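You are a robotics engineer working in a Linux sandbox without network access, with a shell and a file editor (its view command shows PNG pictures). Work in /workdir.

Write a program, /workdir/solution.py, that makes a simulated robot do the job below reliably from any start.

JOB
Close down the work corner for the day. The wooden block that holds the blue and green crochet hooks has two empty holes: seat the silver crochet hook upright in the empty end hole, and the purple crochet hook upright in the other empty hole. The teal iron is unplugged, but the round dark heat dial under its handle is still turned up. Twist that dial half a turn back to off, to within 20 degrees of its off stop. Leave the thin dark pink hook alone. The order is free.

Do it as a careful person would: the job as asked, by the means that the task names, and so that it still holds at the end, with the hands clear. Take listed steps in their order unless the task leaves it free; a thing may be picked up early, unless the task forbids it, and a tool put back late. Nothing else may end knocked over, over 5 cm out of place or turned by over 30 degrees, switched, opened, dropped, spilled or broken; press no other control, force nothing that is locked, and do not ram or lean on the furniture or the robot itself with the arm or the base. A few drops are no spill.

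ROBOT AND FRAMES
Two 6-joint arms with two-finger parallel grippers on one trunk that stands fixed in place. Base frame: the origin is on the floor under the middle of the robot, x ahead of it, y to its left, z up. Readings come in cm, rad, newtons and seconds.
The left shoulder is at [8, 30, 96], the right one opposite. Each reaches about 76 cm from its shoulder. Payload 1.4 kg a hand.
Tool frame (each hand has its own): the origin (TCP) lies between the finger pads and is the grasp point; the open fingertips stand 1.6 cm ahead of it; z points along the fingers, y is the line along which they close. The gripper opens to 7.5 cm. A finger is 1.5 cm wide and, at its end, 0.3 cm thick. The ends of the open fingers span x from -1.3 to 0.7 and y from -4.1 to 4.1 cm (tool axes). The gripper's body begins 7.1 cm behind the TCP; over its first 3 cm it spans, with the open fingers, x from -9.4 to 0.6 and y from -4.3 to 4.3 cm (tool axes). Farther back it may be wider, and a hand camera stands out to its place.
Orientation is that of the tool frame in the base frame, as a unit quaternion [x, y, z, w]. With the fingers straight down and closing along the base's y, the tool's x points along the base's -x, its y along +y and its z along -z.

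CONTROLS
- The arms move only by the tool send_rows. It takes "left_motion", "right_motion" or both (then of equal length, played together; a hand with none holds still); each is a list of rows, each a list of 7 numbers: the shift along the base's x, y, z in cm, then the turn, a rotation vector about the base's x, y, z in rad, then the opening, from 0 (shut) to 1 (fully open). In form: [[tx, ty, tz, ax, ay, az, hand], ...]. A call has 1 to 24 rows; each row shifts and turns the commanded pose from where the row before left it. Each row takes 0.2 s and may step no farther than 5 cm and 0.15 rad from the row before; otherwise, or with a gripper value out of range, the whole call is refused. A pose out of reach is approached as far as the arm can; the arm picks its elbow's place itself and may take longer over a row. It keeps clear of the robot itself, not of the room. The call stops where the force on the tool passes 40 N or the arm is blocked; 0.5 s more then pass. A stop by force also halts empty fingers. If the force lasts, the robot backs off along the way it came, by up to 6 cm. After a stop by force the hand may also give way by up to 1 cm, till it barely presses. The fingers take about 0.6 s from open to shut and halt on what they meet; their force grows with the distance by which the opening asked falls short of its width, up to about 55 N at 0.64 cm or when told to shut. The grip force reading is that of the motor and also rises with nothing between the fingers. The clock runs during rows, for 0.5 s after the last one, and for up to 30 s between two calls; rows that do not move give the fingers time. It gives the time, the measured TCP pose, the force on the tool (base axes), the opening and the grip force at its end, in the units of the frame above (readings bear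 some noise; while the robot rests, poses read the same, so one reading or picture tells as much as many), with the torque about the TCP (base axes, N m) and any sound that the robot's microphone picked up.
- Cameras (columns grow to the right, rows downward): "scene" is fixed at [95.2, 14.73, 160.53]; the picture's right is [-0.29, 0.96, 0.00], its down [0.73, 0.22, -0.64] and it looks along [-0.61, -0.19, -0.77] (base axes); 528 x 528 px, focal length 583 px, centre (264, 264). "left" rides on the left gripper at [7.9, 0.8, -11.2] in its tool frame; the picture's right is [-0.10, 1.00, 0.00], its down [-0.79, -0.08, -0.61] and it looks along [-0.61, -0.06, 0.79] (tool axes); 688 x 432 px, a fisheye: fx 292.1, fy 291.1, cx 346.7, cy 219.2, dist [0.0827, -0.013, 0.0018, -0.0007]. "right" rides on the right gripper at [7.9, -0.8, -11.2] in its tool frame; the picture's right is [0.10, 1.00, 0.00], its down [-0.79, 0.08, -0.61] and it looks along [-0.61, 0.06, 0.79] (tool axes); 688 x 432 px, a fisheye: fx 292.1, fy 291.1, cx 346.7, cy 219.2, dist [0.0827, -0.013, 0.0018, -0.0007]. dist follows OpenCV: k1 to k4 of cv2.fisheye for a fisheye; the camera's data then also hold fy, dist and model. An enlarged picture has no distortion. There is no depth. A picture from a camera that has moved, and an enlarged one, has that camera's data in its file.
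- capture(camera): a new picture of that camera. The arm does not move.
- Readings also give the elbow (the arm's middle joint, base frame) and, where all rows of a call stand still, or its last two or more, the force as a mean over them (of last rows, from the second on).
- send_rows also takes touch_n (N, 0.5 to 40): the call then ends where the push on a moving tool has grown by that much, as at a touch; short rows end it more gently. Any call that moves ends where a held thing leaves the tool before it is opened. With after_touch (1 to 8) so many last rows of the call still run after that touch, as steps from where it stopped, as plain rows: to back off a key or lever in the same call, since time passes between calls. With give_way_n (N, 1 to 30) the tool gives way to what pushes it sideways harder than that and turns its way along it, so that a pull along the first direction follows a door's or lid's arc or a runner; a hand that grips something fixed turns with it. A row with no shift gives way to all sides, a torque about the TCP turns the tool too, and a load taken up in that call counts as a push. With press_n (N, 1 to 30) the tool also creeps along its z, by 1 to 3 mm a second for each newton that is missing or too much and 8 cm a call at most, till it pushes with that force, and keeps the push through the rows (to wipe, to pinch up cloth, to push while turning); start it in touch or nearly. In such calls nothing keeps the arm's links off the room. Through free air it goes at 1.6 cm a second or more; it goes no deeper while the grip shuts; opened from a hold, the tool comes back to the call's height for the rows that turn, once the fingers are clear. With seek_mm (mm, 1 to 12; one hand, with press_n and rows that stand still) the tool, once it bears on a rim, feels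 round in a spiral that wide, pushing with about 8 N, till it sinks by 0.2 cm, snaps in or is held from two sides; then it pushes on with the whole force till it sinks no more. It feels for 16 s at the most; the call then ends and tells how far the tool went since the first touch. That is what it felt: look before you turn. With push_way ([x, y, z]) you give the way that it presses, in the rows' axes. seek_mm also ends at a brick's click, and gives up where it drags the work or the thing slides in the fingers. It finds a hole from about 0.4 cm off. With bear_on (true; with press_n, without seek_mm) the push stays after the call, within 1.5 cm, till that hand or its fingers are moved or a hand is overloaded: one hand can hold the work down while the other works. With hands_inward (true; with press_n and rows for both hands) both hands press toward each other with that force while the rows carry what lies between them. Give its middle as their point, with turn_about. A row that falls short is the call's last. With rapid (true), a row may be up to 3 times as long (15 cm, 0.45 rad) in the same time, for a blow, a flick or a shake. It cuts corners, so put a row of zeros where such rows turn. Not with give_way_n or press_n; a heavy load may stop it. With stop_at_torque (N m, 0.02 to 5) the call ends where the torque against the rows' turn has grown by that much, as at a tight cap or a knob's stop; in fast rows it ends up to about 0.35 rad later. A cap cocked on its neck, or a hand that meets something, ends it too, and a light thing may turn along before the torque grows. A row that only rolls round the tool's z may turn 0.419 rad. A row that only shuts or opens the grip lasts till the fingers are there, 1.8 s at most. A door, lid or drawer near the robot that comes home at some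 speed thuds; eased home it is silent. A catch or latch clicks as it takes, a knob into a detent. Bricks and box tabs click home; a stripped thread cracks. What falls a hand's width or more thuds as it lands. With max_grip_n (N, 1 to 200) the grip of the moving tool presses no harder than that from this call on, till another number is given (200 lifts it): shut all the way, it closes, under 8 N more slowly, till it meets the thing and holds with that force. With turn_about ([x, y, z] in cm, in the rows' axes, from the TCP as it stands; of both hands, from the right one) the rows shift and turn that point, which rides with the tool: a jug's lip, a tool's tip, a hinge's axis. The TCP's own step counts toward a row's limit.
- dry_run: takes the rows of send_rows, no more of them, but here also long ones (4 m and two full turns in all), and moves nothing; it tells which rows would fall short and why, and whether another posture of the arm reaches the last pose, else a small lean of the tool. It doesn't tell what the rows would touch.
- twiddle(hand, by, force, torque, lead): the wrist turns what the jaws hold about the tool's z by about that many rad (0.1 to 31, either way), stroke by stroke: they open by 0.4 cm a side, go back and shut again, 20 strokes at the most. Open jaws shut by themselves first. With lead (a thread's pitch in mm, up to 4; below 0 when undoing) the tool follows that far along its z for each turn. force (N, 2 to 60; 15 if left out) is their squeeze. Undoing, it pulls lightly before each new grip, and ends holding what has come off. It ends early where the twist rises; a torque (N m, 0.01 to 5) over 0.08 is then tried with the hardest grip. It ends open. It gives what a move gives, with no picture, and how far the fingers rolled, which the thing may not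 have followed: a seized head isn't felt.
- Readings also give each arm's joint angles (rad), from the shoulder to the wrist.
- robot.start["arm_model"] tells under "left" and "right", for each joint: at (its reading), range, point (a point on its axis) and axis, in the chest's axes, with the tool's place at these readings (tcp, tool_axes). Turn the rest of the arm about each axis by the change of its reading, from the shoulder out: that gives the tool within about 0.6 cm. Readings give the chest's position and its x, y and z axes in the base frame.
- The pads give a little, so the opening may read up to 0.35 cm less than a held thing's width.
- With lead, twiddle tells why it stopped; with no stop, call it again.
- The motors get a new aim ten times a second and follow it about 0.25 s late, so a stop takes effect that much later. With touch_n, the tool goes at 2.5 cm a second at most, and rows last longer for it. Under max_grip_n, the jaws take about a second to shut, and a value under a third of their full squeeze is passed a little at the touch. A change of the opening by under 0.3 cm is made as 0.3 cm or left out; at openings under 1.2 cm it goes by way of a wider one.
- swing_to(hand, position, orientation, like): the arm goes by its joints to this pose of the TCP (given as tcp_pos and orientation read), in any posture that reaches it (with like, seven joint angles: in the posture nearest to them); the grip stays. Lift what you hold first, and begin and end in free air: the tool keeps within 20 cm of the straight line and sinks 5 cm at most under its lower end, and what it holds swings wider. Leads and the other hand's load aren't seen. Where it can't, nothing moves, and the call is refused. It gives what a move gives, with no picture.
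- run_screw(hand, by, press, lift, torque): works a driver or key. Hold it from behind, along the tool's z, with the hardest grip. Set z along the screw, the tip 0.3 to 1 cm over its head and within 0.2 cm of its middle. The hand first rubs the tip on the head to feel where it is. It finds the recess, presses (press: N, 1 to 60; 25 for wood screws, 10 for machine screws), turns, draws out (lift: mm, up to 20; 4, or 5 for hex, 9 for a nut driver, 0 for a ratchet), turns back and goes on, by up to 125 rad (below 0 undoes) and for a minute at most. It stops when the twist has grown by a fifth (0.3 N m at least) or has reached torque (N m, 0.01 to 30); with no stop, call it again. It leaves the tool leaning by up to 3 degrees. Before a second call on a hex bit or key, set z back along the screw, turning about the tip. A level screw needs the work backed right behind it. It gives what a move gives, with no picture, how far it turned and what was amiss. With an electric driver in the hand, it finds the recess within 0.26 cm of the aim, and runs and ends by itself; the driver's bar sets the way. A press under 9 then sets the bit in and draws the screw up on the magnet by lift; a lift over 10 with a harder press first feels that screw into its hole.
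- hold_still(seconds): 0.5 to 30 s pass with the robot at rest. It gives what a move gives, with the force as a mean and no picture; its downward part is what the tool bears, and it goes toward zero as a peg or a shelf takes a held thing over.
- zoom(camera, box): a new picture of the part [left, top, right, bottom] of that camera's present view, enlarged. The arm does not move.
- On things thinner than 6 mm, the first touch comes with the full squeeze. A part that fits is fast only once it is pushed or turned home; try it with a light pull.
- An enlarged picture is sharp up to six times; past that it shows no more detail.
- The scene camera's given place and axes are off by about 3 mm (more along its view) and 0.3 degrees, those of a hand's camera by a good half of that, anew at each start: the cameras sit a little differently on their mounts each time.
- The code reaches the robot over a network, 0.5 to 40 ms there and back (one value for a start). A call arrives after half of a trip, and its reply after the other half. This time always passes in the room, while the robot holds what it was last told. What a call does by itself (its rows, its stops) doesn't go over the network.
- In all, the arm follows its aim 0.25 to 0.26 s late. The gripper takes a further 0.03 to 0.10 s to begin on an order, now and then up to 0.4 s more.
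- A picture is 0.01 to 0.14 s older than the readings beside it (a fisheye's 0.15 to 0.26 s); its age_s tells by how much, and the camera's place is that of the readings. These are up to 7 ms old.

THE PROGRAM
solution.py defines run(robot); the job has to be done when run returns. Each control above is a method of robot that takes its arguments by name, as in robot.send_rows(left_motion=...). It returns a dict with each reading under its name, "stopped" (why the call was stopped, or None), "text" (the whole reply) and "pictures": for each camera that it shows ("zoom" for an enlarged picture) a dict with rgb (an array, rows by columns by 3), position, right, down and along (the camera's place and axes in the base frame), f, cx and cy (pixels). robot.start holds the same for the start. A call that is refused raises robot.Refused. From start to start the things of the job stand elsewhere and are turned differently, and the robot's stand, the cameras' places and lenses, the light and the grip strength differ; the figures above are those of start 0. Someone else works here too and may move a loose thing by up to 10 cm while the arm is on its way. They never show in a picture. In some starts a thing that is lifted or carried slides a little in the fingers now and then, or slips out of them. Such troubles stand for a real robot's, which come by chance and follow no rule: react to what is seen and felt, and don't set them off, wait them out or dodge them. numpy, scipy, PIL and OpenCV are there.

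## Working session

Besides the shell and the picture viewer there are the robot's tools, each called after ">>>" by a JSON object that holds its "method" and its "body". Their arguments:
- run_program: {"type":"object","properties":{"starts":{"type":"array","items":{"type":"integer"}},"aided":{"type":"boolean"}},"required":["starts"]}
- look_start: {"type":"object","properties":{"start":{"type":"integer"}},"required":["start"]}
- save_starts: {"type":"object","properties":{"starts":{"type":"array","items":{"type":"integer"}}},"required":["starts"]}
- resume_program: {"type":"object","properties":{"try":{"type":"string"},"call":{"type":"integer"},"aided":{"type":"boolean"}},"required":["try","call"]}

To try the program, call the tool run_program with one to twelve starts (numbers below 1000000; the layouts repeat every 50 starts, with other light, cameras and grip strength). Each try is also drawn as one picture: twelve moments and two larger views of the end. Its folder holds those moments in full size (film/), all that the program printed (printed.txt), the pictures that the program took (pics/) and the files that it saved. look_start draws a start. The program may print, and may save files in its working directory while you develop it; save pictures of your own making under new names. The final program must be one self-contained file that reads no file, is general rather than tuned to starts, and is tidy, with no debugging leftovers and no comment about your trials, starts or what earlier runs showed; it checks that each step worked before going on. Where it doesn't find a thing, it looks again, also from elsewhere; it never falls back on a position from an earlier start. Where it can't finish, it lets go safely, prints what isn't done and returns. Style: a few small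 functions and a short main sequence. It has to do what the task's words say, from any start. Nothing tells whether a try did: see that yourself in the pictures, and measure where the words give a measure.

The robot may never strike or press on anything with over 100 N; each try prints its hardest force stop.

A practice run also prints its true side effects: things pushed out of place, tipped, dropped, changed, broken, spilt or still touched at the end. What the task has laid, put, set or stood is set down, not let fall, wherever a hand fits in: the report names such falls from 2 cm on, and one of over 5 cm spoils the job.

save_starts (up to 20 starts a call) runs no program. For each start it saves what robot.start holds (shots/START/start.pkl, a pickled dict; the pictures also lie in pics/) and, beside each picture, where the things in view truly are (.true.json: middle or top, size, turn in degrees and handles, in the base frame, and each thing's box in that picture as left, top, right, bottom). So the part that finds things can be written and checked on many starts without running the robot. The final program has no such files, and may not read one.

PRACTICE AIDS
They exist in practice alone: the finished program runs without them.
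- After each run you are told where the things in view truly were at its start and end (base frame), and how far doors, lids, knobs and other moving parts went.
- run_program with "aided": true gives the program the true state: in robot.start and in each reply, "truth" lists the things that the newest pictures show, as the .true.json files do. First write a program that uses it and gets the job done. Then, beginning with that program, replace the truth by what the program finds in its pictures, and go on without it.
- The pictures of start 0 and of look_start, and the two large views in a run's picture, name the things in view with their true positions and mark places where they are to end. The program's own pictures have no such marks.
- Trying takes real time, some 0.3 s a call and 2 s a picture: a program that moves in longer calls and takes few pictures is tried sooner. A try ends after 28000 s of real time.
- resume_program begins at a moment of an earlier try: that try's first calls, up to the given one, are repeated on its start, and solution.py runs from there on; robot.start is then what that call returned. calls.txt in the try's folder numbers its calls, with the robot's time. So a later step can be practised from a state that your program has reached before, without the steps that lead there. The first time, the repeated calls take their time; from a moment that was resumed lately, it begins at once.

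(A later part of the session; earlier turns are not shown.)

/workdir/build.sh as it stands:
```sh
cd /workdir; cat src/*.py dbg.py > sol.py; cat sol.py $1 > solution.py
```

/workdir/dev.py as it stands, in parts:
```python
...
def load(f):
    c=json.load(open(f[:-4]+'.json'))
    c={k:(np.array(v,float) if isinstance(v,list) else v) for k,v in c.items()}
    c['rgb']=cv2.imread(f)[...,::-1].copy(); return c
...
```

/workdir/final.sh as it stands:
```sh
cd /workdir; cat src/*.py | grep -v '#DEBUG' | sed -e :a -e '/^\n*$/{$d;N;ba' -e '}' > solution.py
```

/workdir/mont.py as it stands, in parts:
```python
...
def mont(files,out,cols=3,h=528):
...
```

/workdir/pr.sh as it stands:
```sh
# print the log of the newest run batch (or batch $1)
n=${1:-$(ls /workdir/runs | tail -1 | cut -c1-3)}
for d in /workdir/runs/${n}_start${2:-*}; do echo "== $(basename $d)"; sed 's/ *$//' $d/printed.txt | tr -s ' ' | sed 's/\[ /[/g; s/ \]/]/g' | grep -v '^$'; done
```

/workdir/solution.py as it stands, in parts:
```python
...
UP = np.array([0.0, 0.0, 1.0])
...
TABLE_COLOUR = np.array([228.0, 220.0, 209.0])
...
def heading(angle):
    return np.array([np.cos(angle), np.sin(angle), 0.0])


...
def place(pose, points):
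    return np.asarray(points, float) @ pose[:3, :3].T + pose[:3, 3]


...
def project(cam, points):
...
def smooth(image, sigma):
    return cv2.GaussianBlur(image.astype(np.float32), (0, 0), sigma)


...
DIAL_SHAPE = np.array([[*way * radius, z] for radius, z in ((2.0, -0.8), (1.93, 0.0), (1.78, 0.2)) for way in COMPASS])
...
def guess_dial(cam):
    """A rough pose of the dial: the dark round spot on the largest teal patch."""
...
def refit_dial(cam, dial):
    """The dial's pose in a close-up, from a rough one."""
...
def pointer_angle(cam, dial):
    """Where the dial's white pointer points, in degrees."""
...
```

```bash
cd /workdir && sed -n 720,1081p solution.py
```

```text
    def overlap(self, points):
        """How deep the points dip into the things on the table."""
        heights = self.under(self.heights, points)
        return np.max((TABLE + heights + 0.5 - points[:, 2]) * (heights > 0.5), initial=0)

    def clearance(self, points):
        """How far the points stay from the block, the hooks that stand in it, and the iron."""
        boxes = [(self.block, [0, 0, -3], [8, 3, 3]), (self.block, [-2, 0, 5], [5.5, 1.8, 5.6]),
                 (self.dial, [0, 0, -4.5], [6, 15.5, 4]), (self.dial, [0, 0, 3], [2.5, 12.5, 3.7])]
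        return min([np.linalg.norm(np.maximum(np.abs(place(np.linalg.inv(pose), points) - middle) - half, 0), axis=1).min()
                    for pose, middle, half in boxes if pose is not None], default=99)


def bulk(pose, opening, held=None):
    """Points all over a hand at that pose, and along the hook that it holds."""
    fingers = [[0.7 - (1.4 + 8.7 * back) * across, side * (opening / 2 + 0.3 + 1.9 * back), 1.6 - 7.3 * back]
               for back in np.linspace(0, 1, 6) for across in (0, 0.5, 1) for side in (-1, 1)]
    body = [[x, y, z] for xs, ys, zs in (((-9.4, -4.4, 0.6), (-4.3, 0, 4.3), (-7, -10)),
                                         ((-8, -4.5, -1), (-4.5 - opening / 2, 4.5 + opening / 2), (-7,)),
                                         ((4, 7, 10), (-3, 0, 3), (-9, -14)), ((-8, -1), (-3.5, 3.5), (-14, -20)))
            for x in xs for y in ys for z in zs]
    return place(pose, fingers + body + ([] if held is None else list(place(held, HOOK_AXIS))))


def travel(arm, room, goal):
    """Go to a pose by the lowest way that is as clear as its ends allow."""
    def margins(pose):
        points = bulk(pose, arm.opening, arm.held)
        return np.minimum([room.clearance(points), points[:, 2].min() - TABLE, -room.overlap(points)], [4, 3, 0])

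    needed, ways = np.minimum(margins(arm.aim), margins(goal)) - 0.3, []
    for height in TABLE + np.array([0, 9, 13, 17, 22, 28]):
        way = arm.route(goal, height)
        ways.append((max([np.max(needed - margins(pose)) for pose in way], default=0), way))
        if ways[-1][0] <= 0:
            break
    shortfall, way = min(ways, key=lambda entry: entry[0])
    if shortfall > 2:
        raise Setback(f"the {arm.side} hand has no clear way")
    arm.move(*way, step=5)


def search(arm, room, finder):
    """What finder makes of a picture, from the first lookout where it finds anything. Setbacks change their order."""
    arm.opening, lookouts, first = arm.WIDEST, LOOKOUTS[arm.side], room.setbacks // 3
    for lookout in lookouts[first:] + lookouts[:first]:
        travel(arm, room, leaning(*lookout))
        try:
            return finder(arm.picture())
        except Setback as setback:
            reason = setback
    raise reason


def locate_block(arm, room, cam):
    """Note the block's pose; gives the motion that corrects the pictures from here by it."""
    seen = find_block(arm.close_up(around(guess_block(cam)[:3, 3], 13)))
    correction = levelling(seen, arm.pose)
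    room.block = correction @ seen
    return correction


def locate_hook(arm, room, colour):
    """Look over the table for that hook, and chart what lies round it."""
    def finder(cam):
        correction = locate_block(arm, room, cam)
        cam = moved_camera(cam, correction)
        for guess in guess_hooks(cam, colour, room.block):
            near = arm.close_up(around(place(np.linalg.inv(correction) @ guess, HOOK_MIDDLE), 12))
            with suppress(Setback):
                hook = refit_hook(moved_camera(near, correction), guess, colour, 0.28 if colour == "purple" else 0.48)
                room.chart(cam, hook)
                return hook
        raise Setback(f"the {colour} hook is not in view")

    return search(arm, room, finder)


# ---------------------------------------------------------------- picking a hook up and laying it down

PICK_OPENING = 3.0


def grasp(lean, roll=0.0, flipped=False, at=6.2):
    """The hand's pose in a lying hook's frame, its fingertips on the table; unless flipped, the camera is over the butt."""
    hand = turn([roll, 0, 0]) @ leaning([0, 0, 0], lean, np.pi * flipped)
    tips = place(hand, [[x, y, 1.6] for x in (-0.6, 0.6) for y in (-0.7, 0.7)])
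    return shift([at - tips[:, 0].mean(), -tips[:, 1].mean(), -0.43 - tips[:, 2].min()]) @ hand


SEATING_GRASPS = [(grasp(lean, roll), 3 * (lean + 0.42) + 3 * abs(roll))
                  for lean in (-0.42, -0.35, -0.28) for roll in (0, -0.1, 0.1)]
MOVING_GRASPS = [(grasp(lean, roll, flipped, at), abs(lean) + 4 * abs(roll) + abs(at - 6.8) / 4)
                 for lean in (0, 0.2, 0.4, 0.6) for roll in (0, -0.12, 0.12, -0.26, 0.26)
                 for flipped in (False, True) for at in (6.8, 4.4, 2, 12)]


def awkwardness(arm, room, hand, doubt=0.0):
    """Zero for a pose with joints and space to spare, even if it is off by doubt; from 1 on, one to be avoided."""
    leeway = min(arm.leeway(hand), arm.leeway(shift(4 * UP) @ hand))
    if leeway < 0.02:
        return np.inf
    points = bulk(hand, PICK_OPENING + 1)
    crowding = room.overlap(points) + max(3 + doubt - room.clearance(points), 0) ** 2
    return 8 * max(0.22 + doubt / 30 - leeway, 0) + crowding


def best_grasp(arm, room, hook, grasps):
    """The handiest of these grasps on a lying hook, and its awkwardness. After setbacks the choice varies."""
    rated = [(awkwardness(arm, room, hook @ hold), cost + np.random.rand() * (room.setbacks // 2) / 2, hold)
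             for hold, cost in grasps]
    awkward, _, hold = min(rated, key=lambda entry: entry[0] + entry[1] + (entry[0] > 1))
    return hold, awkward


def handy_place(arm, room, hook, hold):
    """A pose on the bare table where a hook, held so, can be laid and then taken for seating."""
    options = []
    for spot in GRID[::12, ::12][room.elbow_room[::12, ::12] > 3]:
        outward = np.arctan2(*(spot - arm.base)[1::-1])
        for angle in outward + np.radians([-95, -80, -60, -30, 0, 30, 60, 80, 95]):
            laid = lying(spot + 0.43 * UP, heading(angle))
            space = min(room.under(room.elbow_room, place(laid, HOOK_AXIS)).min(), 7)
            way, twist = between(hook, laid)
            options.append((np.linalg.norm(way) / 40 + np.linalg.norm(twist) / 4 - space / 2, laid))
    best, choice = np.inf, None
    for cost, laid in sorted(options, key=lambda entry: entry[0]):
        cost += 2 * awkwardness(arm, room, laid @ hold) if cost < best else 0
        cost += 2 * awkwardness(arm, room, laid @ SEATING_GRASPS[0][0], 1.5) if cost < best else 0
        if cost < best:
            best, choice = cost, laid
    if choice is None:
        raise Setback("there is no free place to lay the hook")
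    return choice


def touch_down(arm, hand):
    """Lower the hand to about that pose: until the table holds it up."""
    arm.move(shift(2.4 * UP) @ hand, step=1.2)
    arm.settle(shift(2.4 * UP) @ hand, 0.4)
    arm.sink(4.6, 0.6)


def holds_hook(arm):
    return arm.held is not None and 0.3 < arm.width < 1.35


def check_hold(arm):
    if not holds_hook(arm):
        raise Setback("the hook is not between the fingers")


def overlooking(arm, hook, hold):
    """A pose a little above a grasp, drawn back until the camera takes in the whole hook."""
    def drawbacks(pose):
        cam = arm.camera(pose)
        return max(-arm.leeway(pose), 0), np.sum(~in_view(cam, project(cam, place(hook, HOOK_AXIS)), 35))

    return min((hook @ shift([back * np.sign(hold[0, 0]), 0, 6]) @ hold for back in range(0, 13, 3)), key=drawbacks)


def between_fingers(arm, hook):
    """Whether a close-up shows the hook's sharp edges between the fingertips, and on either side of them."""
    tips = place(arm.pose, [0, 0, 1.3])
    cam, at = arm.close_up(around(tips, 7)), place(np.linalg.inv(hook), tips)[0]
    for spot in np.clip(at + np.array([-4.3, 0, 4.3]), 3.6, 11.3) - at:
        pixels = strip(cam, frame(tips, UP, hook[:3, 0]), spot + np.arange(-0.5, 0.5, 0.025), np.arange(-1.35, 1.4, 0.05))
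        shade = np.log(sample(cam["rgb"][..., 1], pixels).mean(1) + 20)
        sharpness = np.percentile(np.abs(2 * shade[3:-3] - shade[6:] - shade[:-6]), 80)
        if in_view(cam, pixels).all() and sharpness < 0.075:
            return False
    return True


def pick_up(arm, room, hook, colour, hold):
    """Look at the hook again from just above it and from the table, then take it and lift it a little."""
    arm.opening = arm.WIDEST
    travel(arm, room, overlooking(arm, hook, hold))
    seen = refit_hook(arm.close_up(around(place(hook, HOOK_MIDDLE), 10)), hook, colour, 0.2)
    # The more the hand leans, the flatter its view, and the less that tells of the place lengthwise.
    seen = seen @ shift(heading(0) * max(-hold[2, 0], 0) * (between(seen, hook)[0] @ seen[:3, 0]))
    way, twist = between(hook @ hold, seen @ hold)
    if np.linalg.norm(way) > 3.5 or np.linalg.norm(twist) > 0.26:
        raise Setback(f"the {colour} hook has moved")
    arm.opening = PICK_OPENING
    arm.move(shift(4 * UP) @ seen @ hold)
    touch_down(arm, seen @ hold)
    if not between_fingers(arm, seen):
        raise Setback(f"the {colour} hook has moved")
    arm.opening, arm.held = 0.0, np.linalg.inv(hold)
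    arm.move(shift(-abs(hold[2, 1]) * UP) @ arm.aim, max_grip_n=10)
    arm.grip(0, max_grip_n=200)
    check_hold(arm)
    arm.move(shift(4 * UP) @ seen @ hold, step=1)
    check_hold(arm)


def lay_down(arm, room):
    """Lay the held hook where it is easily taken for seating."""
    hold = np.linalg.inv(arm.held)
    hand = handy_place(arm, room, arm.aim @ arm.held, hold) @ hold
    travel(arm, room, shift(4 * UP) @ hand)
    check_hold(arm)
    touch_down(arm, hand)
    arm.grip(PICK_OPENING)
    arm.held = None
    arm.move(shift(5 * UP) @ arm.aim, step=1.2)


# ---------------------------------------------------------------- seating a hook

@contextmanager
def watched(watcher, room, colour):
    """Keep the other hand where it sees that hook's hole from the side."""
    hole = upright(room.block, colour)[:3, 3]
    poses = [leaning(hole - distance * heading(azimuth) + 19 * UP, 0.92, azimuth)
             for distance in (21, 18) for azimuth in np.radians([68, 58, 48])]
    try:
        travel(watcher, room, min(poses, key=lambda pose: awkwardness(watcher, room, pose)))
        watcher.block = room.block
        yield
    finally:
        travel(watcher, room, leaning(*LOOKOUTS[watcher.side][0]))


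def sight_block(arm, points):
    """A close-up of the block and these points of its frame, a wider one if need be; notes where it shows the block."""
    for margin in (1.4, 2, 3):
        with suppress(Setback):
            arm.block = track_block(arm.close_up(place(arm.block, [*points, *margin * BLOCK_CORNERS])), arm.block)
            return arm.latest
    raise Setback(f"the {arm.side} hand does not see the block")


def stands(watcher, colour):
    """Whether the watching hand sees that hook rise from its hole."""
    cam = sight_block(watcher, [[HOLES[colour], 0, 9]])
    return guess_shaft(cam, upright(watcher.block, colour), colour, 0.5, 0.7)[1] > 0.55


def measure_hook(arm, watcher, room, colour, with_butt=True):
    """Where both hands' cameras, set right by the block, see the held hook; notes how it lies in the fingers."""
    check_hold(arm)
    shaft = place(np.linalg.inv(arm.block) @ arm.pose @ arm.held, np.vstack([around(p, 2) for p in HOOK_AXIS[:5]]))
    own_view, side_view = sight_block(arm, shaft), sight_block(watcher, shaft)
    cams = [own_view, moved_camera(side_view, arm.block @ np.linalg.inv(watcher.block))]
    seen = triangulate(cams, arm.pose @ arm.held, colour, with_butt)
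    along, *off_axis = place(np.linalg.inv(seen) @ arm.pose, [0, 0, 1.6])
    if abs(off_axis[0]) > 0.5 or abs(off_axis[1]) > 1.8:
        raise Setback(f"the {colour} hook is not seen between the fingers")
    arm.held = np.linalg.inv(arm.pose) @ seen
    hook = room.block @ np.linalg.inv(arm.block) @ seen
    if not 4.8 < along < 9 or not -0.7 < arm.held[2, 0] < -0.18:
        raise Setback(f"the {colour} hook has slid too far in the fingers")
    return hook


def line_up(arm, watcher, room, colour):
    """Bring the hook to stand just over its hole; gives its height over the block."""
    hook = measure_hook(arm, watcher, room, colour)
    for height, within in ((3.0, 0.5), (0.8, 0.1)):
        goal = upright(room.block, colour, height)
        for _ in range(5):
            way, twist = between(hook, goal)
            if np.abs(way * [1, 1, 0.3]).max() < within and np.linalg.norm(twist[:2]) < 0.04:
                break
            arm.settle(shift(way) @ turn(twist, (arm.pose @ arm.held)[:3, 3]) @ arm.pose, within)
            hook = measure_hook(arm, watcher, room, colour, with_butt=height > 2)
    return hook[2, 3] - room.block[2, 3]


def insert(arm, watcher, room, colour):
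    """Lower the hook into its hole and let go of it there; if it meets the block's top, line it up anew."""
    for _ in range(4):
        height, above = line_up(arm, watcher, room, colour), arm.aim
        if arm.sink(height + HOLE_DEPTH - 0.2, 0.35) > height + HOLE_DEPTH - 1.4:
            arm.held = None
            arm.grip(2.4)
            arm.move(arm.aim @ shift([0, 0, -4]), step=1)
            return
        arm.move(shift(2 * UP) @ above, step=1)
    raise Setback(f"the {colour} hook does not go into its hole")


def seat(arm, watcher, room, colour):
    """Stand the held hook up in front of the block, and put it into its hole while the other hand watches."""
    in_front = upright(room.block, colour, 3.5, 11) @ np.linalg.inv(arm.held)
    travel(arm, room, in_front)
    arm.block = room.block
    room.brought.add(colour)
    with watched(watcher, room, colour):
        try:
            insert(arm, watcher, room, colour)
        finally:
            arm.move(shift((in_front[2, 3] - arm.aim[2, 3]) * UP) @ arm.aim, in_front)
        if not stands(watcher, colour):
            raise Setback(f"the {colour} hook is not seen to stand in its hole")


# ---------------------------------------------------------------- the job

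def take_for_seating(arm, room, colour):
    """Pick that hook up by its shaft. One that lies awkwardly is first laid anew."""
    for _ in range(3):
        hook = locate_hook(arm, room, colour)
        hold, awkward = best_grasp(arm, room, hook, SEATING_GRASPS)
        if awkward < 1:
            return pick_up(arm, room, hook, colour, hold)
        hold, awkward = best_grasp(arm, room, hook, MOVING_GRASPS)
        if awkward == np.inf:
            raise Setback(f"the {colour} hook is out of reach")
        pick_up(arm, room, hook, colour, hold)
        lay_down(arm, room)
    raise Setback(f"the {colour} hook still lies awkwardly")


def put_away(arm, watcher, room, colour):
    if holds_hook(arm):
        lay_down(arm, room)
    if colour in room.brought:
        with watched(watcher, room, colour):
            if stands(watcher, colour):
                return
    take_for_seating(arm, room, colour)
    seat(arm, watcher, room, colour)


def stand_back(arm, room):
    """Lay down what the hand holds, and take the hand to its lookout."""
    with suppress(Exception):
        if holds_hook(arm):
            lay_down(arm, room)
        elif arm.held is not None:
            arm.held = None
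            arm.grip(PICK_OPENING)
    with suppress(Exception):
        arm.move(shift(max(TABLE + 7 - arm.aim[2, 3], 0) * UP) @ arm.aim, step=1.2)
    with suppress(Exception):
        travel(arm, room, leaning(*LOOKOUTS[arm.side][0]))


def persist(what, step, arm, room):
    """Try a step until it works; says so if it doesn't."""
    for room.setbacks in range(10):
        try:
            return step()
        except Exception as trouble:
            print(f"{what}: {trouble}")
        finally:
            stand_back(arm, room)
    print(f"NOT DONE: {what}")


def run(robot):
    left, right, room = Arm(robot, "left"), Arm(robot, "right"), Room()
    for arm in (left, right):
        with suppress(Setback):
            arm.move(shift([-2, 0, 10]) @ arm.aim)
    persist("turning the dial off", lambda: turn_dial_off(right, room), right, room)
    for colour in ("purple", "silver"):
        persist(f"seating the {colour} hook", lambda: put_away(left, right, room, colour), left, room)
```

```bash
cd /workdir && ls runs | tail -14 && ls runs/028_start122 runs/028_start122/pics | head -80 && cat runs/028_start122/printed.txt && cat t19.py && cat mont.py && cat dev.py
```

```text
027_start34
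027_start53
027_start60
027_start74
028_start100
028_start101
028_start104
028_start105
028_start108
028_start122
028_start127
028_start128
028_start80
028_start81
runs/028_start122:
calls.txt
film
film.png
pics
printed.txt
solution.py

runs/028_start122/pics:
000_left.json
000_left.png
000_right.json
000_right.png
000_scene.json
000_scene.png
005_right.json
005_right.png
010_zoom.json
010_zoom.png
012_zoom.json
012_zoom.png
014_zoom.json
014_zoom.png
023_zoom.json
023_zoom.png
042_zoom.json
042_zoom.png
057_zoom.json
057_zoom.png
073_zoom.json
073_zoom.png
090_zoom.json
090_zoom.png
103_zoom.json
103_zoom.png
121_zoom.json
121_zoom.png
147_zoom.json
147_zoom.png
163_right.json
163_right.png
168_zoom.json
168_zoom.png
170_zoom.json
170_zoom.png
172_zoom.json
172_zoom.png
181_zoom.json
181_zoom.png
194_zoom.json
194_zoom.png
210_zoom.json
210_zoom.png
212_zoom.json
212_zoom.png
217_left.json
217_left.png
218_zoom.json
218_zoom.png
220_zoom.json
220_zoom.png
222_zoom.json
222_zoom.png
233_zoom.json
233_zoom.png
253_left.json
253_left.png
254_zoom.json
254_zoom.png
255_zoom.json
255_zoom.png
258_zoom.json
258_zoom.png
269_zoom.json
269_zoom.png
277_zoom.json
277_zoom.png
278_zoom.json
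278_zoom.png
280_zoom.json
turning the dial off: the dial does not follow the fingertip
from sol import *
import sol,glob,re,sys
from dev import load
from mont import mont
ims=[]
for run in sorted(glob.glob('runs/02[23]_*')):
    txt=open(run+'/printed.txt').read()
    xy=eval(re.search(r'turned 0.*?(\[[-0-9., ]*\])\)\]',txt).group(1))
    first=sorted(glob.glob(run+'/pics/*_left.png'))[1]
    dial=frame([*xy,82.4],UP,heading(0)); out=[]
    w=load(sorted(glob.glob(run+'/pics/*_right.png'))[1]); rgb=smooth(w['rgb'],2).reshape(-1,3); rgb=rgb[rgb.max(1)<245]
    gains=TABLE_COLOUR / np.median(rgb[rgb.min(1) >= np.percentile(rgb.min(1), 88)], axis=0)
    for f in sorted(glob.glob(run+'/pics/*_zoom.png')):
        if f>first: break
        cam=load(f); cam['rgb']=np.float32(cam['rgb']*gains)
        try: dial=refit_dial(cam,dial); a=pointer_angle(cam,dial)
        except Setback as e: out.append(str(e)); continue
        spots=[[heading(np.radians(b))*r+0.2*UP for r in np.linspace(.7,1.5,9)] for b in range(0,360,2)]
        c=seen_at(cam,place(dial,spots))
        out.append(f"{a}:{np.median(c[a//2,:,0]):.0f}/{np.median(c[...,1]):.0f}")
        if 'start6' in run and f[-12:-9] in('023','052','123','131'):
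            im=cam['rgb'].clip(0,255).astype(np.uint8)[...,::-1].copy()
            for q in project(cam,place(dial,DIAL_SHAPE)): cv2.circle(im,tuple(np.round(q).astype(int).tolist()),1,(0,0,255),-1)
            for q in project(cam,place(dial,spots[a//2])): cv2.circle(im,tuple(np.round(q).astype(int).tolist()),2,(0,255,0),-1)
            ims.append(im); fc=cam['rgb'][680,300]
    print(run[5:],*out)
print(fc)
mont(ims,'my/a.png',4,470)
import sys,cv2,numpy as np
def mont(files,out,cols=3,h=528):
    ims=[]
    for f in files:
        im=cv2.imread(f) if isinstance(f,str) else f
        im=cv2.resize(im,(int(im.shape[1]*h/im.shape[0]),h),interpolation=cv2.INTER_AREA if h<im.shape[0] else cv2.INTER_CUBIC)
        if isinstance(f,str): cv2.putText(im,'/'.join(f.split('/')[-3::2])[-32:],(3,12),0,0.4,(0,0,255),1)
        ims.append(im)
    w=max(i.shape[1] for i in ims)
    ims=[np.pad(i,((0,0),(0,w-i.shape[1]),(0,0))) for i in ims]
    while len(ims)%cols: ims.append(ims[0]*0)
    cv2.imwrite(out,np.vstack([np.hstack(ims[i:i+cols]) for i in range(0,len(ims),cols)]))
if __name__=='__main__':
    mont(sys.argv[4:],sys.argv[1],int(sys.argv[2]),int(sys.argv[3]))
import json,glob,numpy as np,cv2
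def load(f):
    c=json.load(open(f[:-4]+'.json'))
    c={k:(np.array(v,float) if isinstance(v,list) else v) for k,v in c.items()}
    c['rgb']=cv2.imread(f)[...,::-1].copy(); return c
def save(f,rgb): cv2.imwrite(f,rgb[...,::-1] if rgb.ndim==3 else rgb)
```

```bash
cd /workdir && cat > t27.py <<'EOF'
from solution import *
import glob,re,sys
from dev import load
from mont import mont
ims=[]
run=sys.argv[1]
first=sorted(glob.glob(run+'/pics/*_left.png'))[1]
w=load(sorted(glob.glob(run+'/pics/*_right.png'))[1]); rgb=smooth(w['rgb'],2).reshape(-1,3); rgb=rgb[rgb.max(1)<245]
gains=TABLE_COLOUR / np.median(rgb[rgb.min(1) >= np.percentile(rgb.min(1), 88)], axis=0)
w['rgb']=np.float32(w['rgb']*gains)
dial=guess_dial(w); print(dial[:3,3], dial[:3,0])
for f in sorted(glob.glob(run+'/pics/*_zoom.png')):
    if f>first: break
    cam=load(f); cam['rgb']=np.float32(cam['rgb']*gains)
    try: dial=refit_dial(cam,dial); a=pointer_angle(cam,dial)
    except Setback as e: print(f,e); continue
    print(f[-12:],a,dial[:3,3].round(2),dial[:3,2].round(3))
    spots=[[heading(np.radians(b))*r+0.2*UP for r in np.linspace(.7,1.5,9)] for b in range(0,360,2)]
    im=cam['rgb'].clip(0,255).astype(np.uint8)[...,::-1].copy()
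    for q in project(cam,place(dial,DIAL_SHAPE)): cv2.circle(im,tuple(np.round(q).astype(int).tolist()),1,(0,0,255),-1)
    for q in project(cam,place(dial,spots[a//2])): cv2.circle(im,tuple(np.round(q).astype(int).tolist()),2,(0,255,0),-1)
    ims.append(im)
mont(ims[:12],'my/a.png',4,470)
EOF
python t27.py runs/028_start122; sed -n 1,60p runs/028_start122/calls.txt | cut -c1-200
```

```text
[ 50.84768212 -16.36423841  82.4       ] [ 0.97825243 -0.20741792  0.        ]
010_zoom.png 276 [ 47.65 -15.97  83.56] [ 0.019 -0.049  0.999]
012_zoom.png 274 [ 47.46 -16.63  83.44] [ 0.021 -0.042  0.999]
014_zoom.png 274 [ 47.37 -16.84  83.48] [ 0.016 -0.035  0.999]
023_zoom.png 308 [ 47.3  -16.68  83.66] [ 0.012 -0.03   0.999]
042_zoom.png 344 [ 47.34 -16.69  83.62] [ 0.013 -0.031  0.999]
057_zoom.png 352 [ 47.43 -16.7   83.69] [ 0.013 -0.032  0.999]
073_zoom.png 14 [ 47.62 -16.65  83.61] [ 0.013 -0.035  0.999]
090_zoom.png 14 [ 47.72 -16.71  83.66] [ 0.014 -0.03   0.999]
103_zoom.png 14 [ 47.8  -16.73  83.59] [ 0.012 -0.03   0.999]
121_zoom.png 14 [ 47.91 -16.75  83.66] [ 0.013 -0.03   0.999]
147_zoom.png 14 [ 48.02 -16.75  83.66] [ 0.012 -0.03   0.999]
168_zoom.png 10 [ 48.56 -16.06  83.58] [ 0.014 -0.046  0.999]
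170_zoom.png 10 [ 48.29 -16.71  83.48] [ 0.019 -0.041  0.999]
172_zoom.png 12 [ 48.18 -17.02  83.46] [ 0.015 -0.033  0.999]
181_zoom.png 68 [ 48.17 -16.77  83.65] [ 0.011 -0.027  1.   ]
194_zoom.png 78 [ 48.21 -16.77  83.61] [ 0.011 -0.03   0.999]
210_zoom.png 96 [ 48.19 -16.77  83.68] [ 0.013 -0.028  1.   ]
212_zoom.png 100 [ 48.43 -16.55  83.66] [ 0.018 -0.039  0.999]
1 1.7 s send_rows
2 3.4 s send_rows
3 6.3 s send_rows
4 6.4 s capture
5 10.9 s send_rows
6 14.9 s send_rows
7 15.8 s send_rows
8 15.8 s zoom
9 17.2 s send_rows
10 17.2 s zoom
11 18.4 s send_rows
12 18.4 s zoom
13 19.6 s send_rows
14 20.5 s send_rows
15 23.2 s send_rows
16 25.4 s send_rows
17 27.3 s send_rows
18 28.4 s send_rows
19 28.4 s zoom
20 29.6 s send_rows
21 30.5 s send_rows
22 31.4 s send_rows
23 32.3 s send_rows
24 35.0 s send_rows
25 36.9 s send_rows
26 37.8 s send_rows
27 38.7 s send_rows
28 39.6 s send_rows
29 40.6 s send_rows
30 43.3 s send_rows
31 45.4 s send_rows
32 47.3 s send_rows
33 48.4 s send_rows
34 48.4 s zoom
35 49.6 s send_rows
36 50.5 s send_rows
37 51.4 s send_rows
38 54.1 s send_rows
39 56.0 s send_rows
40 56.9 s send_rows
41 57.8 s send_rows
42 60.7 s send_rows
43 62.9 s send_rows
44 64.8 s send_rows
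45 65.9 s send_rows
46 65.9 s zoom
47 67.1 s send_rows
48 68.0 s send_rows
49 71.1 s send_rows
50 73.2 s send_rows
51 74.1 s send_rows
52 75.0 s send_rows
53 75.9 s send_rows
54 76.8 s send_rows
55 80.0 s send_rows
56 82.1 s send_rows
57 84.2 s send_rows
58 85.3 s send_rows
59 85.3 s zoom
60 86.5 s send_rows
```

View /workdir/my/a.png

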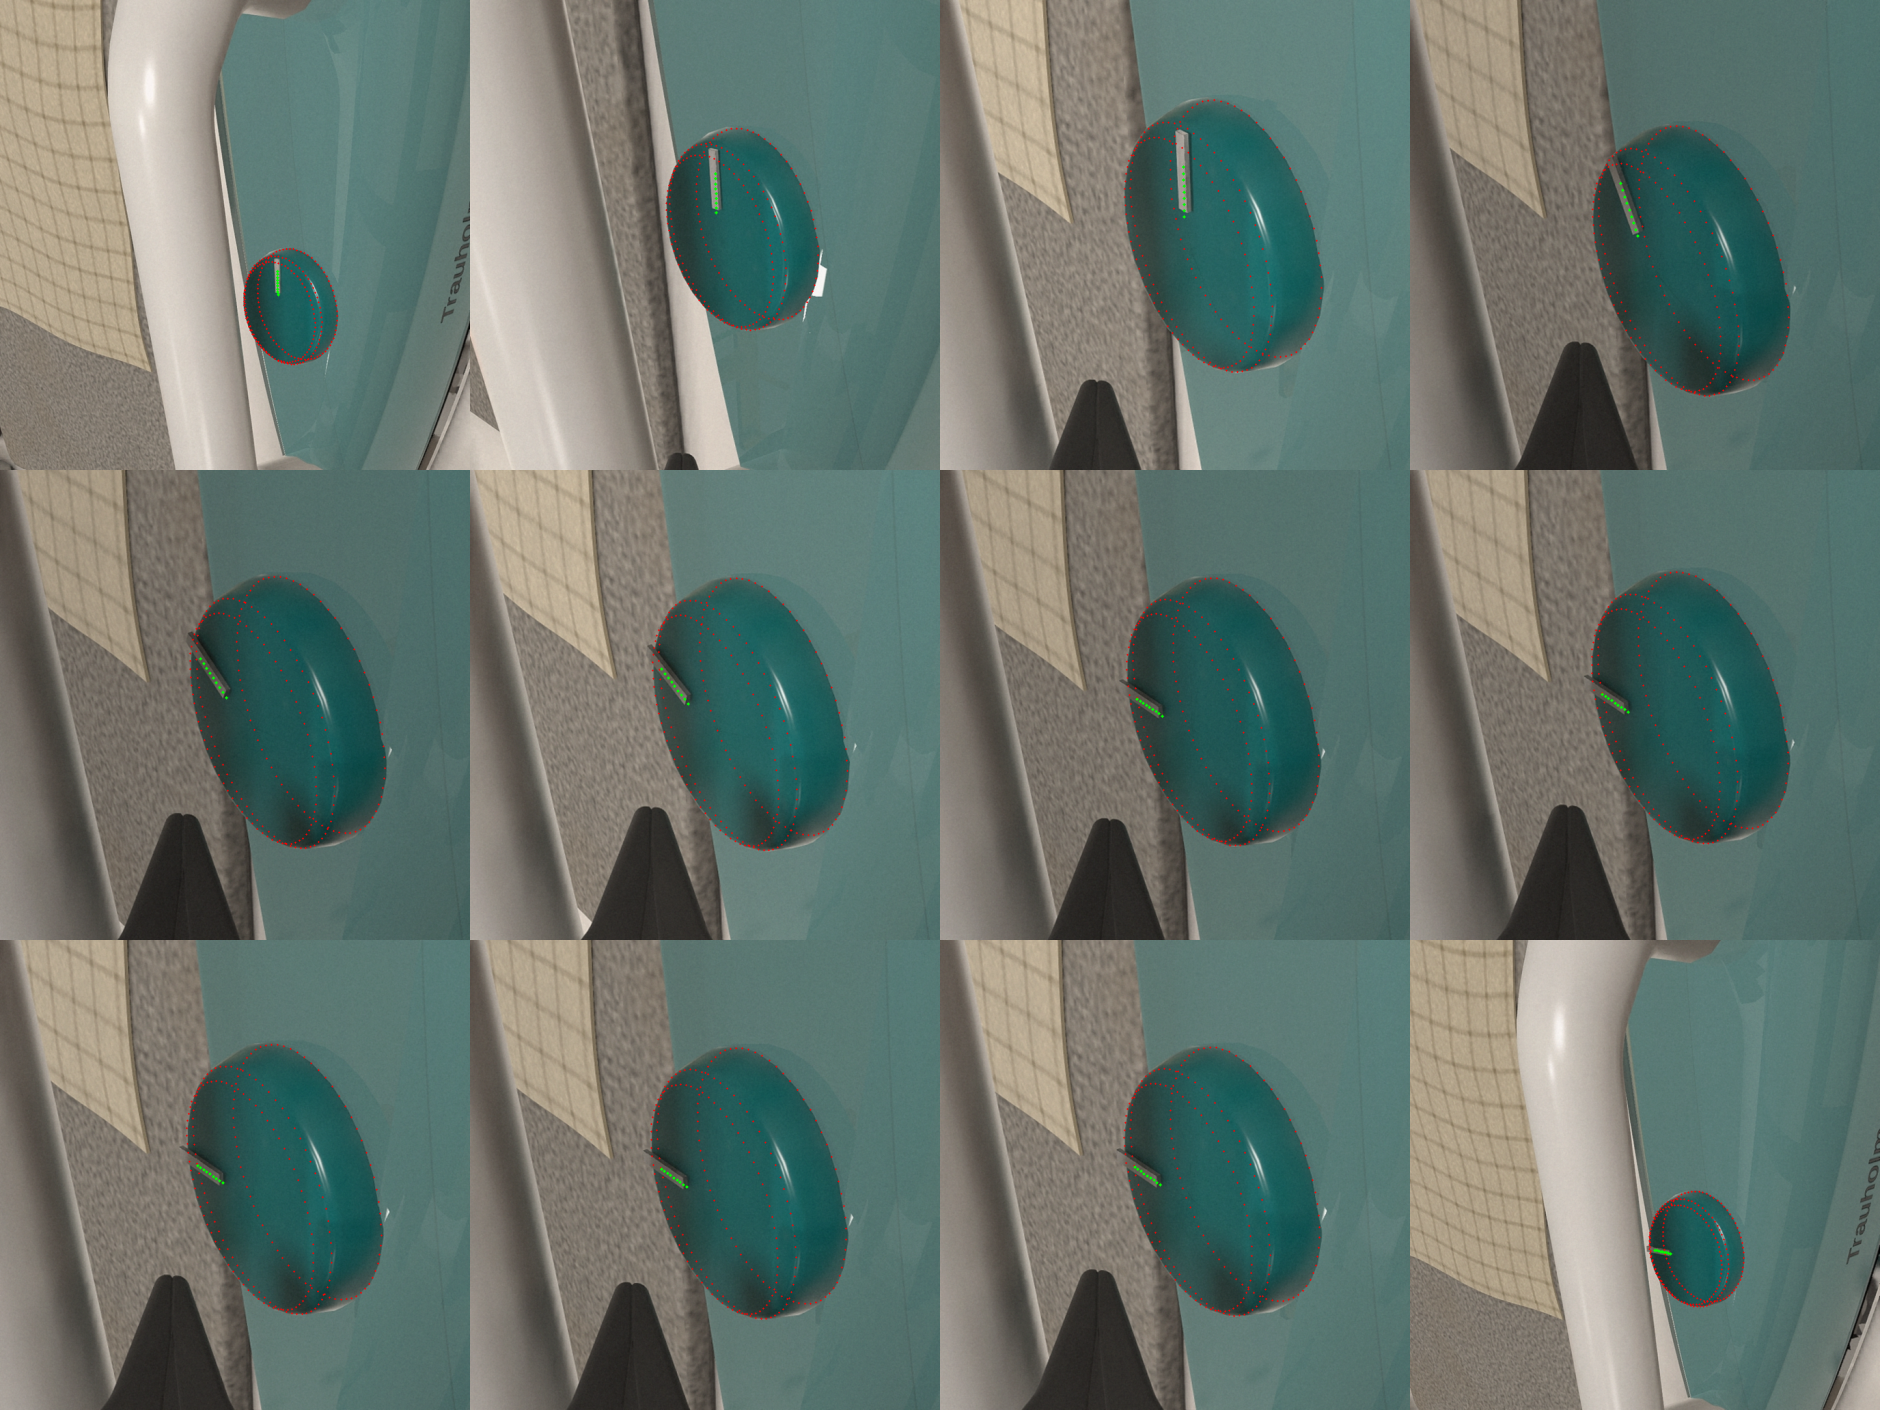

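```bash
cd /workdir && cat dl.sh && cat dbg.py && grep -n DEBUG src/4_dial.py && cp solution.py keep_028_final.py && sh build.sh
```

```text
sh pr.sh $1 $2 | grep '^==\|^pressed\|^turned' | sed 's/^pressed tip \[[^ ]* [^ ]* \([^]]*\)\].*/p\1/; s/^turned \([0-9-]*\) tip.*/T\1/; s/turned finally /F/' | tr '\n' ' ' | sed 's/==/\n==/g'; echo

np.set_printoptions(precision=2,suppress=True,linewidth=200)
def things(r,n): return [t for t in r.get('truth',[]) if t['name']==n]
def dbg_dial(n,arm,dial):
    print(n,'tip',place(np.linalg.inv(dial)@arm.pose,FINGER_CORNER),arm.reply['right_wrist_force'],[(t['now'],t['centre'][:2]) for t in things(arm.reply,'iron heat dial')])
def true_hook(r,colour):
    for t in things(r,'crochet hook'):
        if abs(t['size'][1]-{'silver':1.2,'purple':1.1}[colour])<.01: return t
def dbg_hook(n,arm,colour,hook):
    t=true_hook(arm.reply,colour)
    print(n,place(hook,HOOK_MIDDLE),round(np.degrees(np.arctan2(hook[1,0],hook[0,0]))),'w',arm.reply['left_gripper_width'],t and (t['centre'],t['yaw'],t['tilt']))
DBG=[]
import pickle
SAVED=[]
def dbg_save(kind,**d):
    SAVED.append(kind); pickle.dump(shrink(d),open(f'd{len(SAVED):03d}_{kind}.pkl','wb'))
def dbg_seat(arm,room,colour,hook=None):
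    out=[]
    if hook is not None:
        out=['butt',hook[:3,3]-upright(room.block,colour)[:3,3],'ax',hook[:2,0]]
        if arm.held is not None: out+=['grip',place(np.linalg.inv(arm.held),[0,0,1.6])]
    t=true_hook(arm.reply,colour); tb=things(arm.reply,'hook stand')
    if t and tb:
        tb=tb[0]; TB=frame([*tb['centre'][:2],79.5],UP,heading(np.radians(tb['yaw'])))
        out+=['true',np.array(t['centre'])-upright(TB,colour)[:3,3],tb['centre'],tb['yaw']]
        if hook is not None: out+=['err',place(TB@np.linalg.inv(room.block)@hook,HOOK_MIDDLE)-t['centre']]
    print(*out)
_track,_tri,_move=track_block,triangulate,Arm.move
def track_block(cam,block):
    if LIVE: dbg_save('block',cam=cam,block=block)
    return _track(cam,block)
def triangulate(*a):
    if LIVE: dbg_save('shaft',args=a)
    return _tri(*a)
LAST={}; LIVE=[]
def _spy(self,*a,**k):
    LIVE[:]=[1]
    try: _move(self,*a,**k)
    finally:
        for c in ('purple','silver'):
            t=true_hook(self.reply,c)
            if t:
                if c in LAST and t['centre'][2]<75 and LAST[c][2]<75 and np.linalg.norm(np.subtract(t['centre'],LAST[c]))>1.5: print('MOVED',c,LAST[c],t['centre'],'tcp',self.pose[:3,3],self.opening)
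                LAST[c]=t['centre']
Arm.move=_spy
def shrink(d):
    if isinstance(d,dict): return {k:(np.clip(v+.5,0,255).astype(np.uint8) if k=='rgb' else shrink(v)) for k,v in d.items()}
    if isinstance(d,(list,tuple)): return [shrink(v) for v in d]
    return d
def dbg_cands(arm,room,cam,correction,colour):
    t=true_hook(arm.reply,colour)
    if not t: return
    for guess in guess_hooks(cam,colour,room.block):
        near=moved_camera(arm.close_up(around(place(np.linalg.inv(correction)@guess,HOOK_MIDDLE),12)),correction)
        dbg_save('cand',cam=near,guess=guess,true=t,block=room.block)
    print()
83:        dbg_dial('pressed', arm, dial) #DEBUG
88:            dbg_dial('pushed', arm, dial) #DEBUG
110:            dbg_dial(f'turned {turned}', arm, dial) #DEBUG
113:                print('turned finally', turn_seen()) #DEBUG
```

>>> {"method": "run_program", "body": {"starts": [122], "aided": true}}

```text
start 122: the program ran to its end; ended at 468 s after 339 calls; force stops 0; side effects: none; picture: runs/029_start122/film.png
truly, at the start (base frame, cm): iron heat dial middle [48.0, -17.5, 81.9], turned to 180.0 degrees (shut 0.0, open 270.0); crochet hook middle [41.3, 16.8, 74.4], turned -74.0 degrees; fourth hook slot top [57.0, 14.0, 75.0], turned -90.0 degrees; crochet hook middle [47.1, 33.9, 74.4], turned -162.0 degrees; third hook slot top [57.0, 18.0, 75.0], turned -90.0 degrees; crochet hook middle [57.0, 26.0, 82.5], turned 9.0 degrees; iron middle [48.0, -16.0, 81.6], turned -90.0 degrees; crochet hook middle [56.5, 22.5, 82.4], turned 136.0 degrees; yarn scale tare button middle [38.4, 48.5, 75.9], slid to -0.0 (shut 0.0, open 0.2); hook stand middle [57.0, 20.0, 76.7], turned -90.0 degrees; yarn scale middle [47.0,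 54.0, 74.9], turned -90.0 degrees; bead bowl middle [68.0, 36.0, 76.6], turned -90.0 degrees; cotton lining middle [74.5, -20.4, 75.3], its own corners [[64.6, -9.7, 75.3], [63.5, -29.1, 75.3], [83.1, -30.4, 75.7], [84.3, -11.0, 75.3]], 100% lying open; crochet hook middle [73.0, 18.0, 74.2], turned -90.0 degrees; felt pressing mat middle [74.0, -14.5, 74.6], turned -90.0 degrees; granny square middle [70.0, 52.0, 74.3], its own corners [[62.1, 55.0, 74.3], [67.0, 44.1, 74.3], [77.9, 49.0, 74.3], [73.0, 59.9, 74.3]], 100% lying open
truly, at the end (base frame, cm): iron heat dial middle [49.3, -17.5, 81.9], turned to 0.6 degrees (shut 0.0, open 270.0); crochet hook middle [57.0, 14.0, 82.5], turned 112.0 degrees; fourth hook slot top [57.0, 14.0, 75.0], turned -90.0 degrees; crochet hook middle [57.1, 18.4, 82.5], turned 77.0 degrees; third hook slot top [57.0, 18.0, 75.0], turned -90.0 degrees; iron middle [49.3, -16.0, 81.6], turned -92.0 degrees; crochet hook middle [56.5, 22.5, 82.4], turned 136.0 degrees; crochet hook middle [57.0, 26.0, 82.5], turned -122.0 degrees; hook stand middle [57.0, 20.0, 76.7], turned -90.0 degrees
truly, parts that move: iron heat dial turns from 0 (shut) to 270 (open) degrees: 180 at the start, -0 to 180.2 on the way, 0.6 at the end; yarn scale tare button slides from 0 (shut) to 2 (open) mm: -0 at the start, -0 to -0 on the way, -0 at the end
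```

```bash
cd /workdir && sh final.sh && grep '^pressed\|^pushed\|^turn' runs/029_start122/printed.txt | cut -c1-150; sh dl.sh 027; sh dl.sh 026; sh dl.sh 025
```

```text
turned 0 tip [-1.66 -0.25  2.2 ] [-1.2, 0.5, 1.6] [(180.0, [48.0, -17.5])]
pressed tip [-1.   -0.87 -0.41] [0.0, -0.5, 4.9] [(180.2, [48.0, -17.5])]
pushed tip [ 0.95 -0.67 -0.36] [-5.5, -0.4, 7.9] [(111.1, [48.1, -17.5])]
turned 76 tip [-1.47 -1.07  1.83] [2.8, 1.1, -2.6] [(112.1, [48.1, -17.5])]
pressed tip [-1.07 -0.9  -0.6 ] [-0.8, -0.1, 7.0] [(112.0, [48.1, -17.5])]
pressed tip [-0.93 -0.79 -0.46] [-0.8, -0.5, 5.9] [(111.5, [48.1, -17.5])]
pushed tip [ 0.83 -0.84 -0.43] [-7.1, -0.7, 9.5] [(107.7, [48.2, -17.5])]
turned 82 tip [-1.71 -0.77  1.78] [2.3, 0.8, -1.8] [(107.7, [48.2, -17.5])]
pressed tip [-0.94 -0.83 -0.52] [-0.4, 0.0, 5.7] [(107.9, [48.2, -17.5])]
pressed tip [-0.91 -0.79 -0.42] [-1.3, -1.5, 5.7] [(107.7, [48.2, -17.5])]
pushed tip [ 0.96 -0.83 -0.4 ] [-6.9, -0.6, 9.1] [(88.5, [48.3, -17.5])]
turned 100 tip [-1.7  -0.77  1.68] [3.1, 0.5, -1.6] [(89.7, [48.3, -17.5])]
pressed tip [-1.04 -0.82 -0.58] [-0.4, -1.6, 5.7] [(89.9, [48.3, -17.5])]
pressed tip [-0.93 -0.77 -0.45] [-1.4, -1.4, 7.2] [(90.0, [48.3, -17.5])]
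pushed tip [ 0.81 -0.79 -0.46] [-8.4, -0.7, 10.5] [(88.9, [48.4, -17.5])]
turned 100 tip [-1.59 -0.74  1.83] [2.9, 0.7, -2.7] [(90.1, [48.4, -17.5])]
pressed tip [-0.99 -0.74 -0.56] [-0.6, 0.3, 4.2] [(90.0, [48.4, -17.5])]
pressed tip [-0.89 -0.75 -0.49] [-3.9, -1.2, 6.2] [(89.3, [48.4, -17.5])]
pushed tip [ 0.92 -0.7  -0.44] [-7.9, -0.7, 10.2] [(89.1, [48.6, -17.5])]
turned 100 tip [-1.68 -0.74  1.84] [2.7, 1.5, -1.1] [(90.0, [48.6, -17.5])]
pressed tip [-0.98 -0.71 -0.62] [-0.6, -1.0, 6.8] [(90.1, [48.6, -17.5])]
pressed tip [-0.94 -0.79 -0.48] [-0.2, 0.5, 5.8] [(90.0, [48.6, -17.5])]
pushed tip [ 0.83 -0.76 -0.47] [-7.5, -0.7, 11.3] [(89.0, [48.7, -17.6])]
turned 98 tip [-1.63 -0.79  1.91] [3.6, 1.6, -2.4] [(90.2, [48.7, -17.6])]
pressed tip [-1.04 -0.89 -0.63] [-2.2, -1.2, 8.3] [(89.7, [48.7, -17.6])]
pressed tip [-0.88 -0.81 -0.45] [-1.6, -1.0, 7.2] [(89.8, [48.7, -17.6])]
pushed tip [ 0.84 -0.78 -0.46] [-7.3, -0.5, 11.3] [(88.9, [48.9, -17.5])]
turned 98 tip [-1.48 -0.91  1.79] [4.2, 1.3, -1.5] [(90.1, [48.9, -17.5])]
pressed tip [-1.04 -0.95 -0.71] [-3.3, 0.1, 7.9] [(89.9, [48.9, -17.5])]
pressed tip [-0.97 -0.85 -0.53] [-1.8, -0.9, 9.7] [(89.4, [48.9, -17.5])]
pressed tip [-0.89 -0.9  -0.43] [-1.8, -0.9, 10.0] [(89.5, [48.9, -17.5])]
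pushed tip [ 0.84 -0.85 -0.37] [-7.2, 0.9, 11.8] [(88.0, [49.1, -17.5])]
turned 98 tip [-1.64 -1.05  1.82] [2.2, -0.1, -1.6] [(90.1, [49.1, -17.5])]
pressed tip [-0.98 -1.08 -0.73] [-2.8, 2.0, 8.6] [(90.0, [49.1, -17.5])]
pressed tip [-0.94 -0.97 -0.56] [0.6, 0.7, 10.6] [(90.1, [49.1, -17.5])]
pressed tip [-0.9  -1.07 -0.42] [0.1, 0.5, 8.7] [(90.1, [49.1, -17.5])]
pushed tip [ 0.75 -1.08 -0.41] [-7.4, -1.0, 11.5] [(88.1, [49.3, -17.5])]
turning the dial off: the dial does not follow the fingertip
turned 100 tip [-1.53 -0.34  2.49] [-0.4, 0.6, 2.7] [(90.1, [49.3, -17.5])]
pressed tip [-0.99 -1.08 -0.49] [-1.8, 0.2, 5.1] [(89.8, [49.3, -17.5])]
pushed tip [ 0.88 -0.92 -0.4 ] [-5.4, 0.6, 7.1] [(42.3, [49.3, -17.5])]
turned 144 tip [-1.39 -1.17  1.7 ] [3.3, 0.9, -3.3] [(42.1, [49.3, -17.5])]
pressed tip [-1.05 -1.07 -0.56] [0.4, 0.2, 5.1] [(41.8, [49.3, -17.5])]
pressed tip [-0.93 -1.05 -0.48] [0.5, 1.4, 6.1] [(41.6, [49.3, -17.5])]
pushed tip [ 0.58 -1.31 -0.41] [-3.0, -0.1, 6.4] [(-0.0, [49.3, -17.5])]
turned 186 tip [-1.53 -1.11  1.72] [2.7, 0.1, -2.4] [(0.6, [49.3, -17.5])]
turned finally 186

== 027_start14 T0 p-0.06 T98 p-0.26 T182 F182 
== 027_start26 T0 p-0.1 T86 p-0.13 T168 p-0.17 T182 F184 
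== 027_start28 T0 p-0.2 T92 p-0.26 T170 p-0.28 T182 F184 
== 027_start29 T0 p-0.31 T100 p-0.33 T184 F186 
== 027_start30 T0 p-0.7 p-0.48 T26 p-0.65 p-0.43 T100 p-0.68 p-0.44 T164 p-0.71 p-0.49 T182 F186 
== 027_start31 T0 p-0.44 T100 p-0.5 T182 F184 
== 027_start32 T0 p-0.26 T98 p-0.35 T182 F184 
== 027_start33 T0 p-0.46 T74 p-0.5 p-0.39 T144 p-0.52 p-0.38 T182 F184 
== 027_start34 T0 p-0.11 T98 p-0.11 T184 F186 
== 027_start53 T0 p-0.44 T100 p-0.48 T182 F184 
== 027_start60 T0 p-0.27 T100 p-0.33 T184 F186 
== 027_start74 T0 p-0.49 T102 p-0.59 p-0.44 T182 F184 

== 026_start11 T0 p-0.33 T28 p-0.29 T102 p-0.22 T174 p-0.33 T184 F186 
== 026_start12 T0 p-0.01 T86 p-0.07 T164 p0.03 T182 F184 
== 026_start13 T0 p-0.15 T98 p-0.18 T182 F184 
== 026_start14 T0 p-0.05 T100 p-0.29 T182 F182 
== 026_start15 T0 p-0.17 T100 p-0.23 T182 F182 
== 026_start16 T0 p-0.39 T84 p-0.47 T170 p-0.54 p-0.38 T182 F184 
== 026_start17 T0 p-0.32 T68 p-0.37 T134 p-0.35 T182 F184 
== 026_start18 T0 p-0.48 T76 p-0.52 p-0.35 T138 p-0.51 p-0.36 T184 F186 
== 026_start20 T0 p-0.47 T68 p-0.51 p-0.41 T138 p-0.58 p-0.42 T182 F184 
== 026_start21 T0 p-0.14 T100 p-0.15 T182 F184 
== 026_start23 T0 p-0.17 T80 p-0.17 T156 p-0.22 T178 F180 
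== 026_start9 T0 p-0.62 p-0.3 T90 p-1.48 p-0.38 T184 F184 

== 025_start19 T0 p-0.12 T100 p-0.12 T182 F184 
== 025_start2 T0 p-0.23 T34 p-0.49 T86 p-0.53 p-0.26 T156 p-0.63 p-0.24 T182 F184 
== 025_start25 T0 p-0.31 T86 p-0.41 T156 p-0.37 T182 F184 
== 025_start6 T0 p-0.69 p-0.4 T76 p-0.71 p-0.44 T144 p-0.73 p-0.45 T182 F184 
== 025_start7 T0 p-0.2 T114 p-0.12 T184 F184 
```

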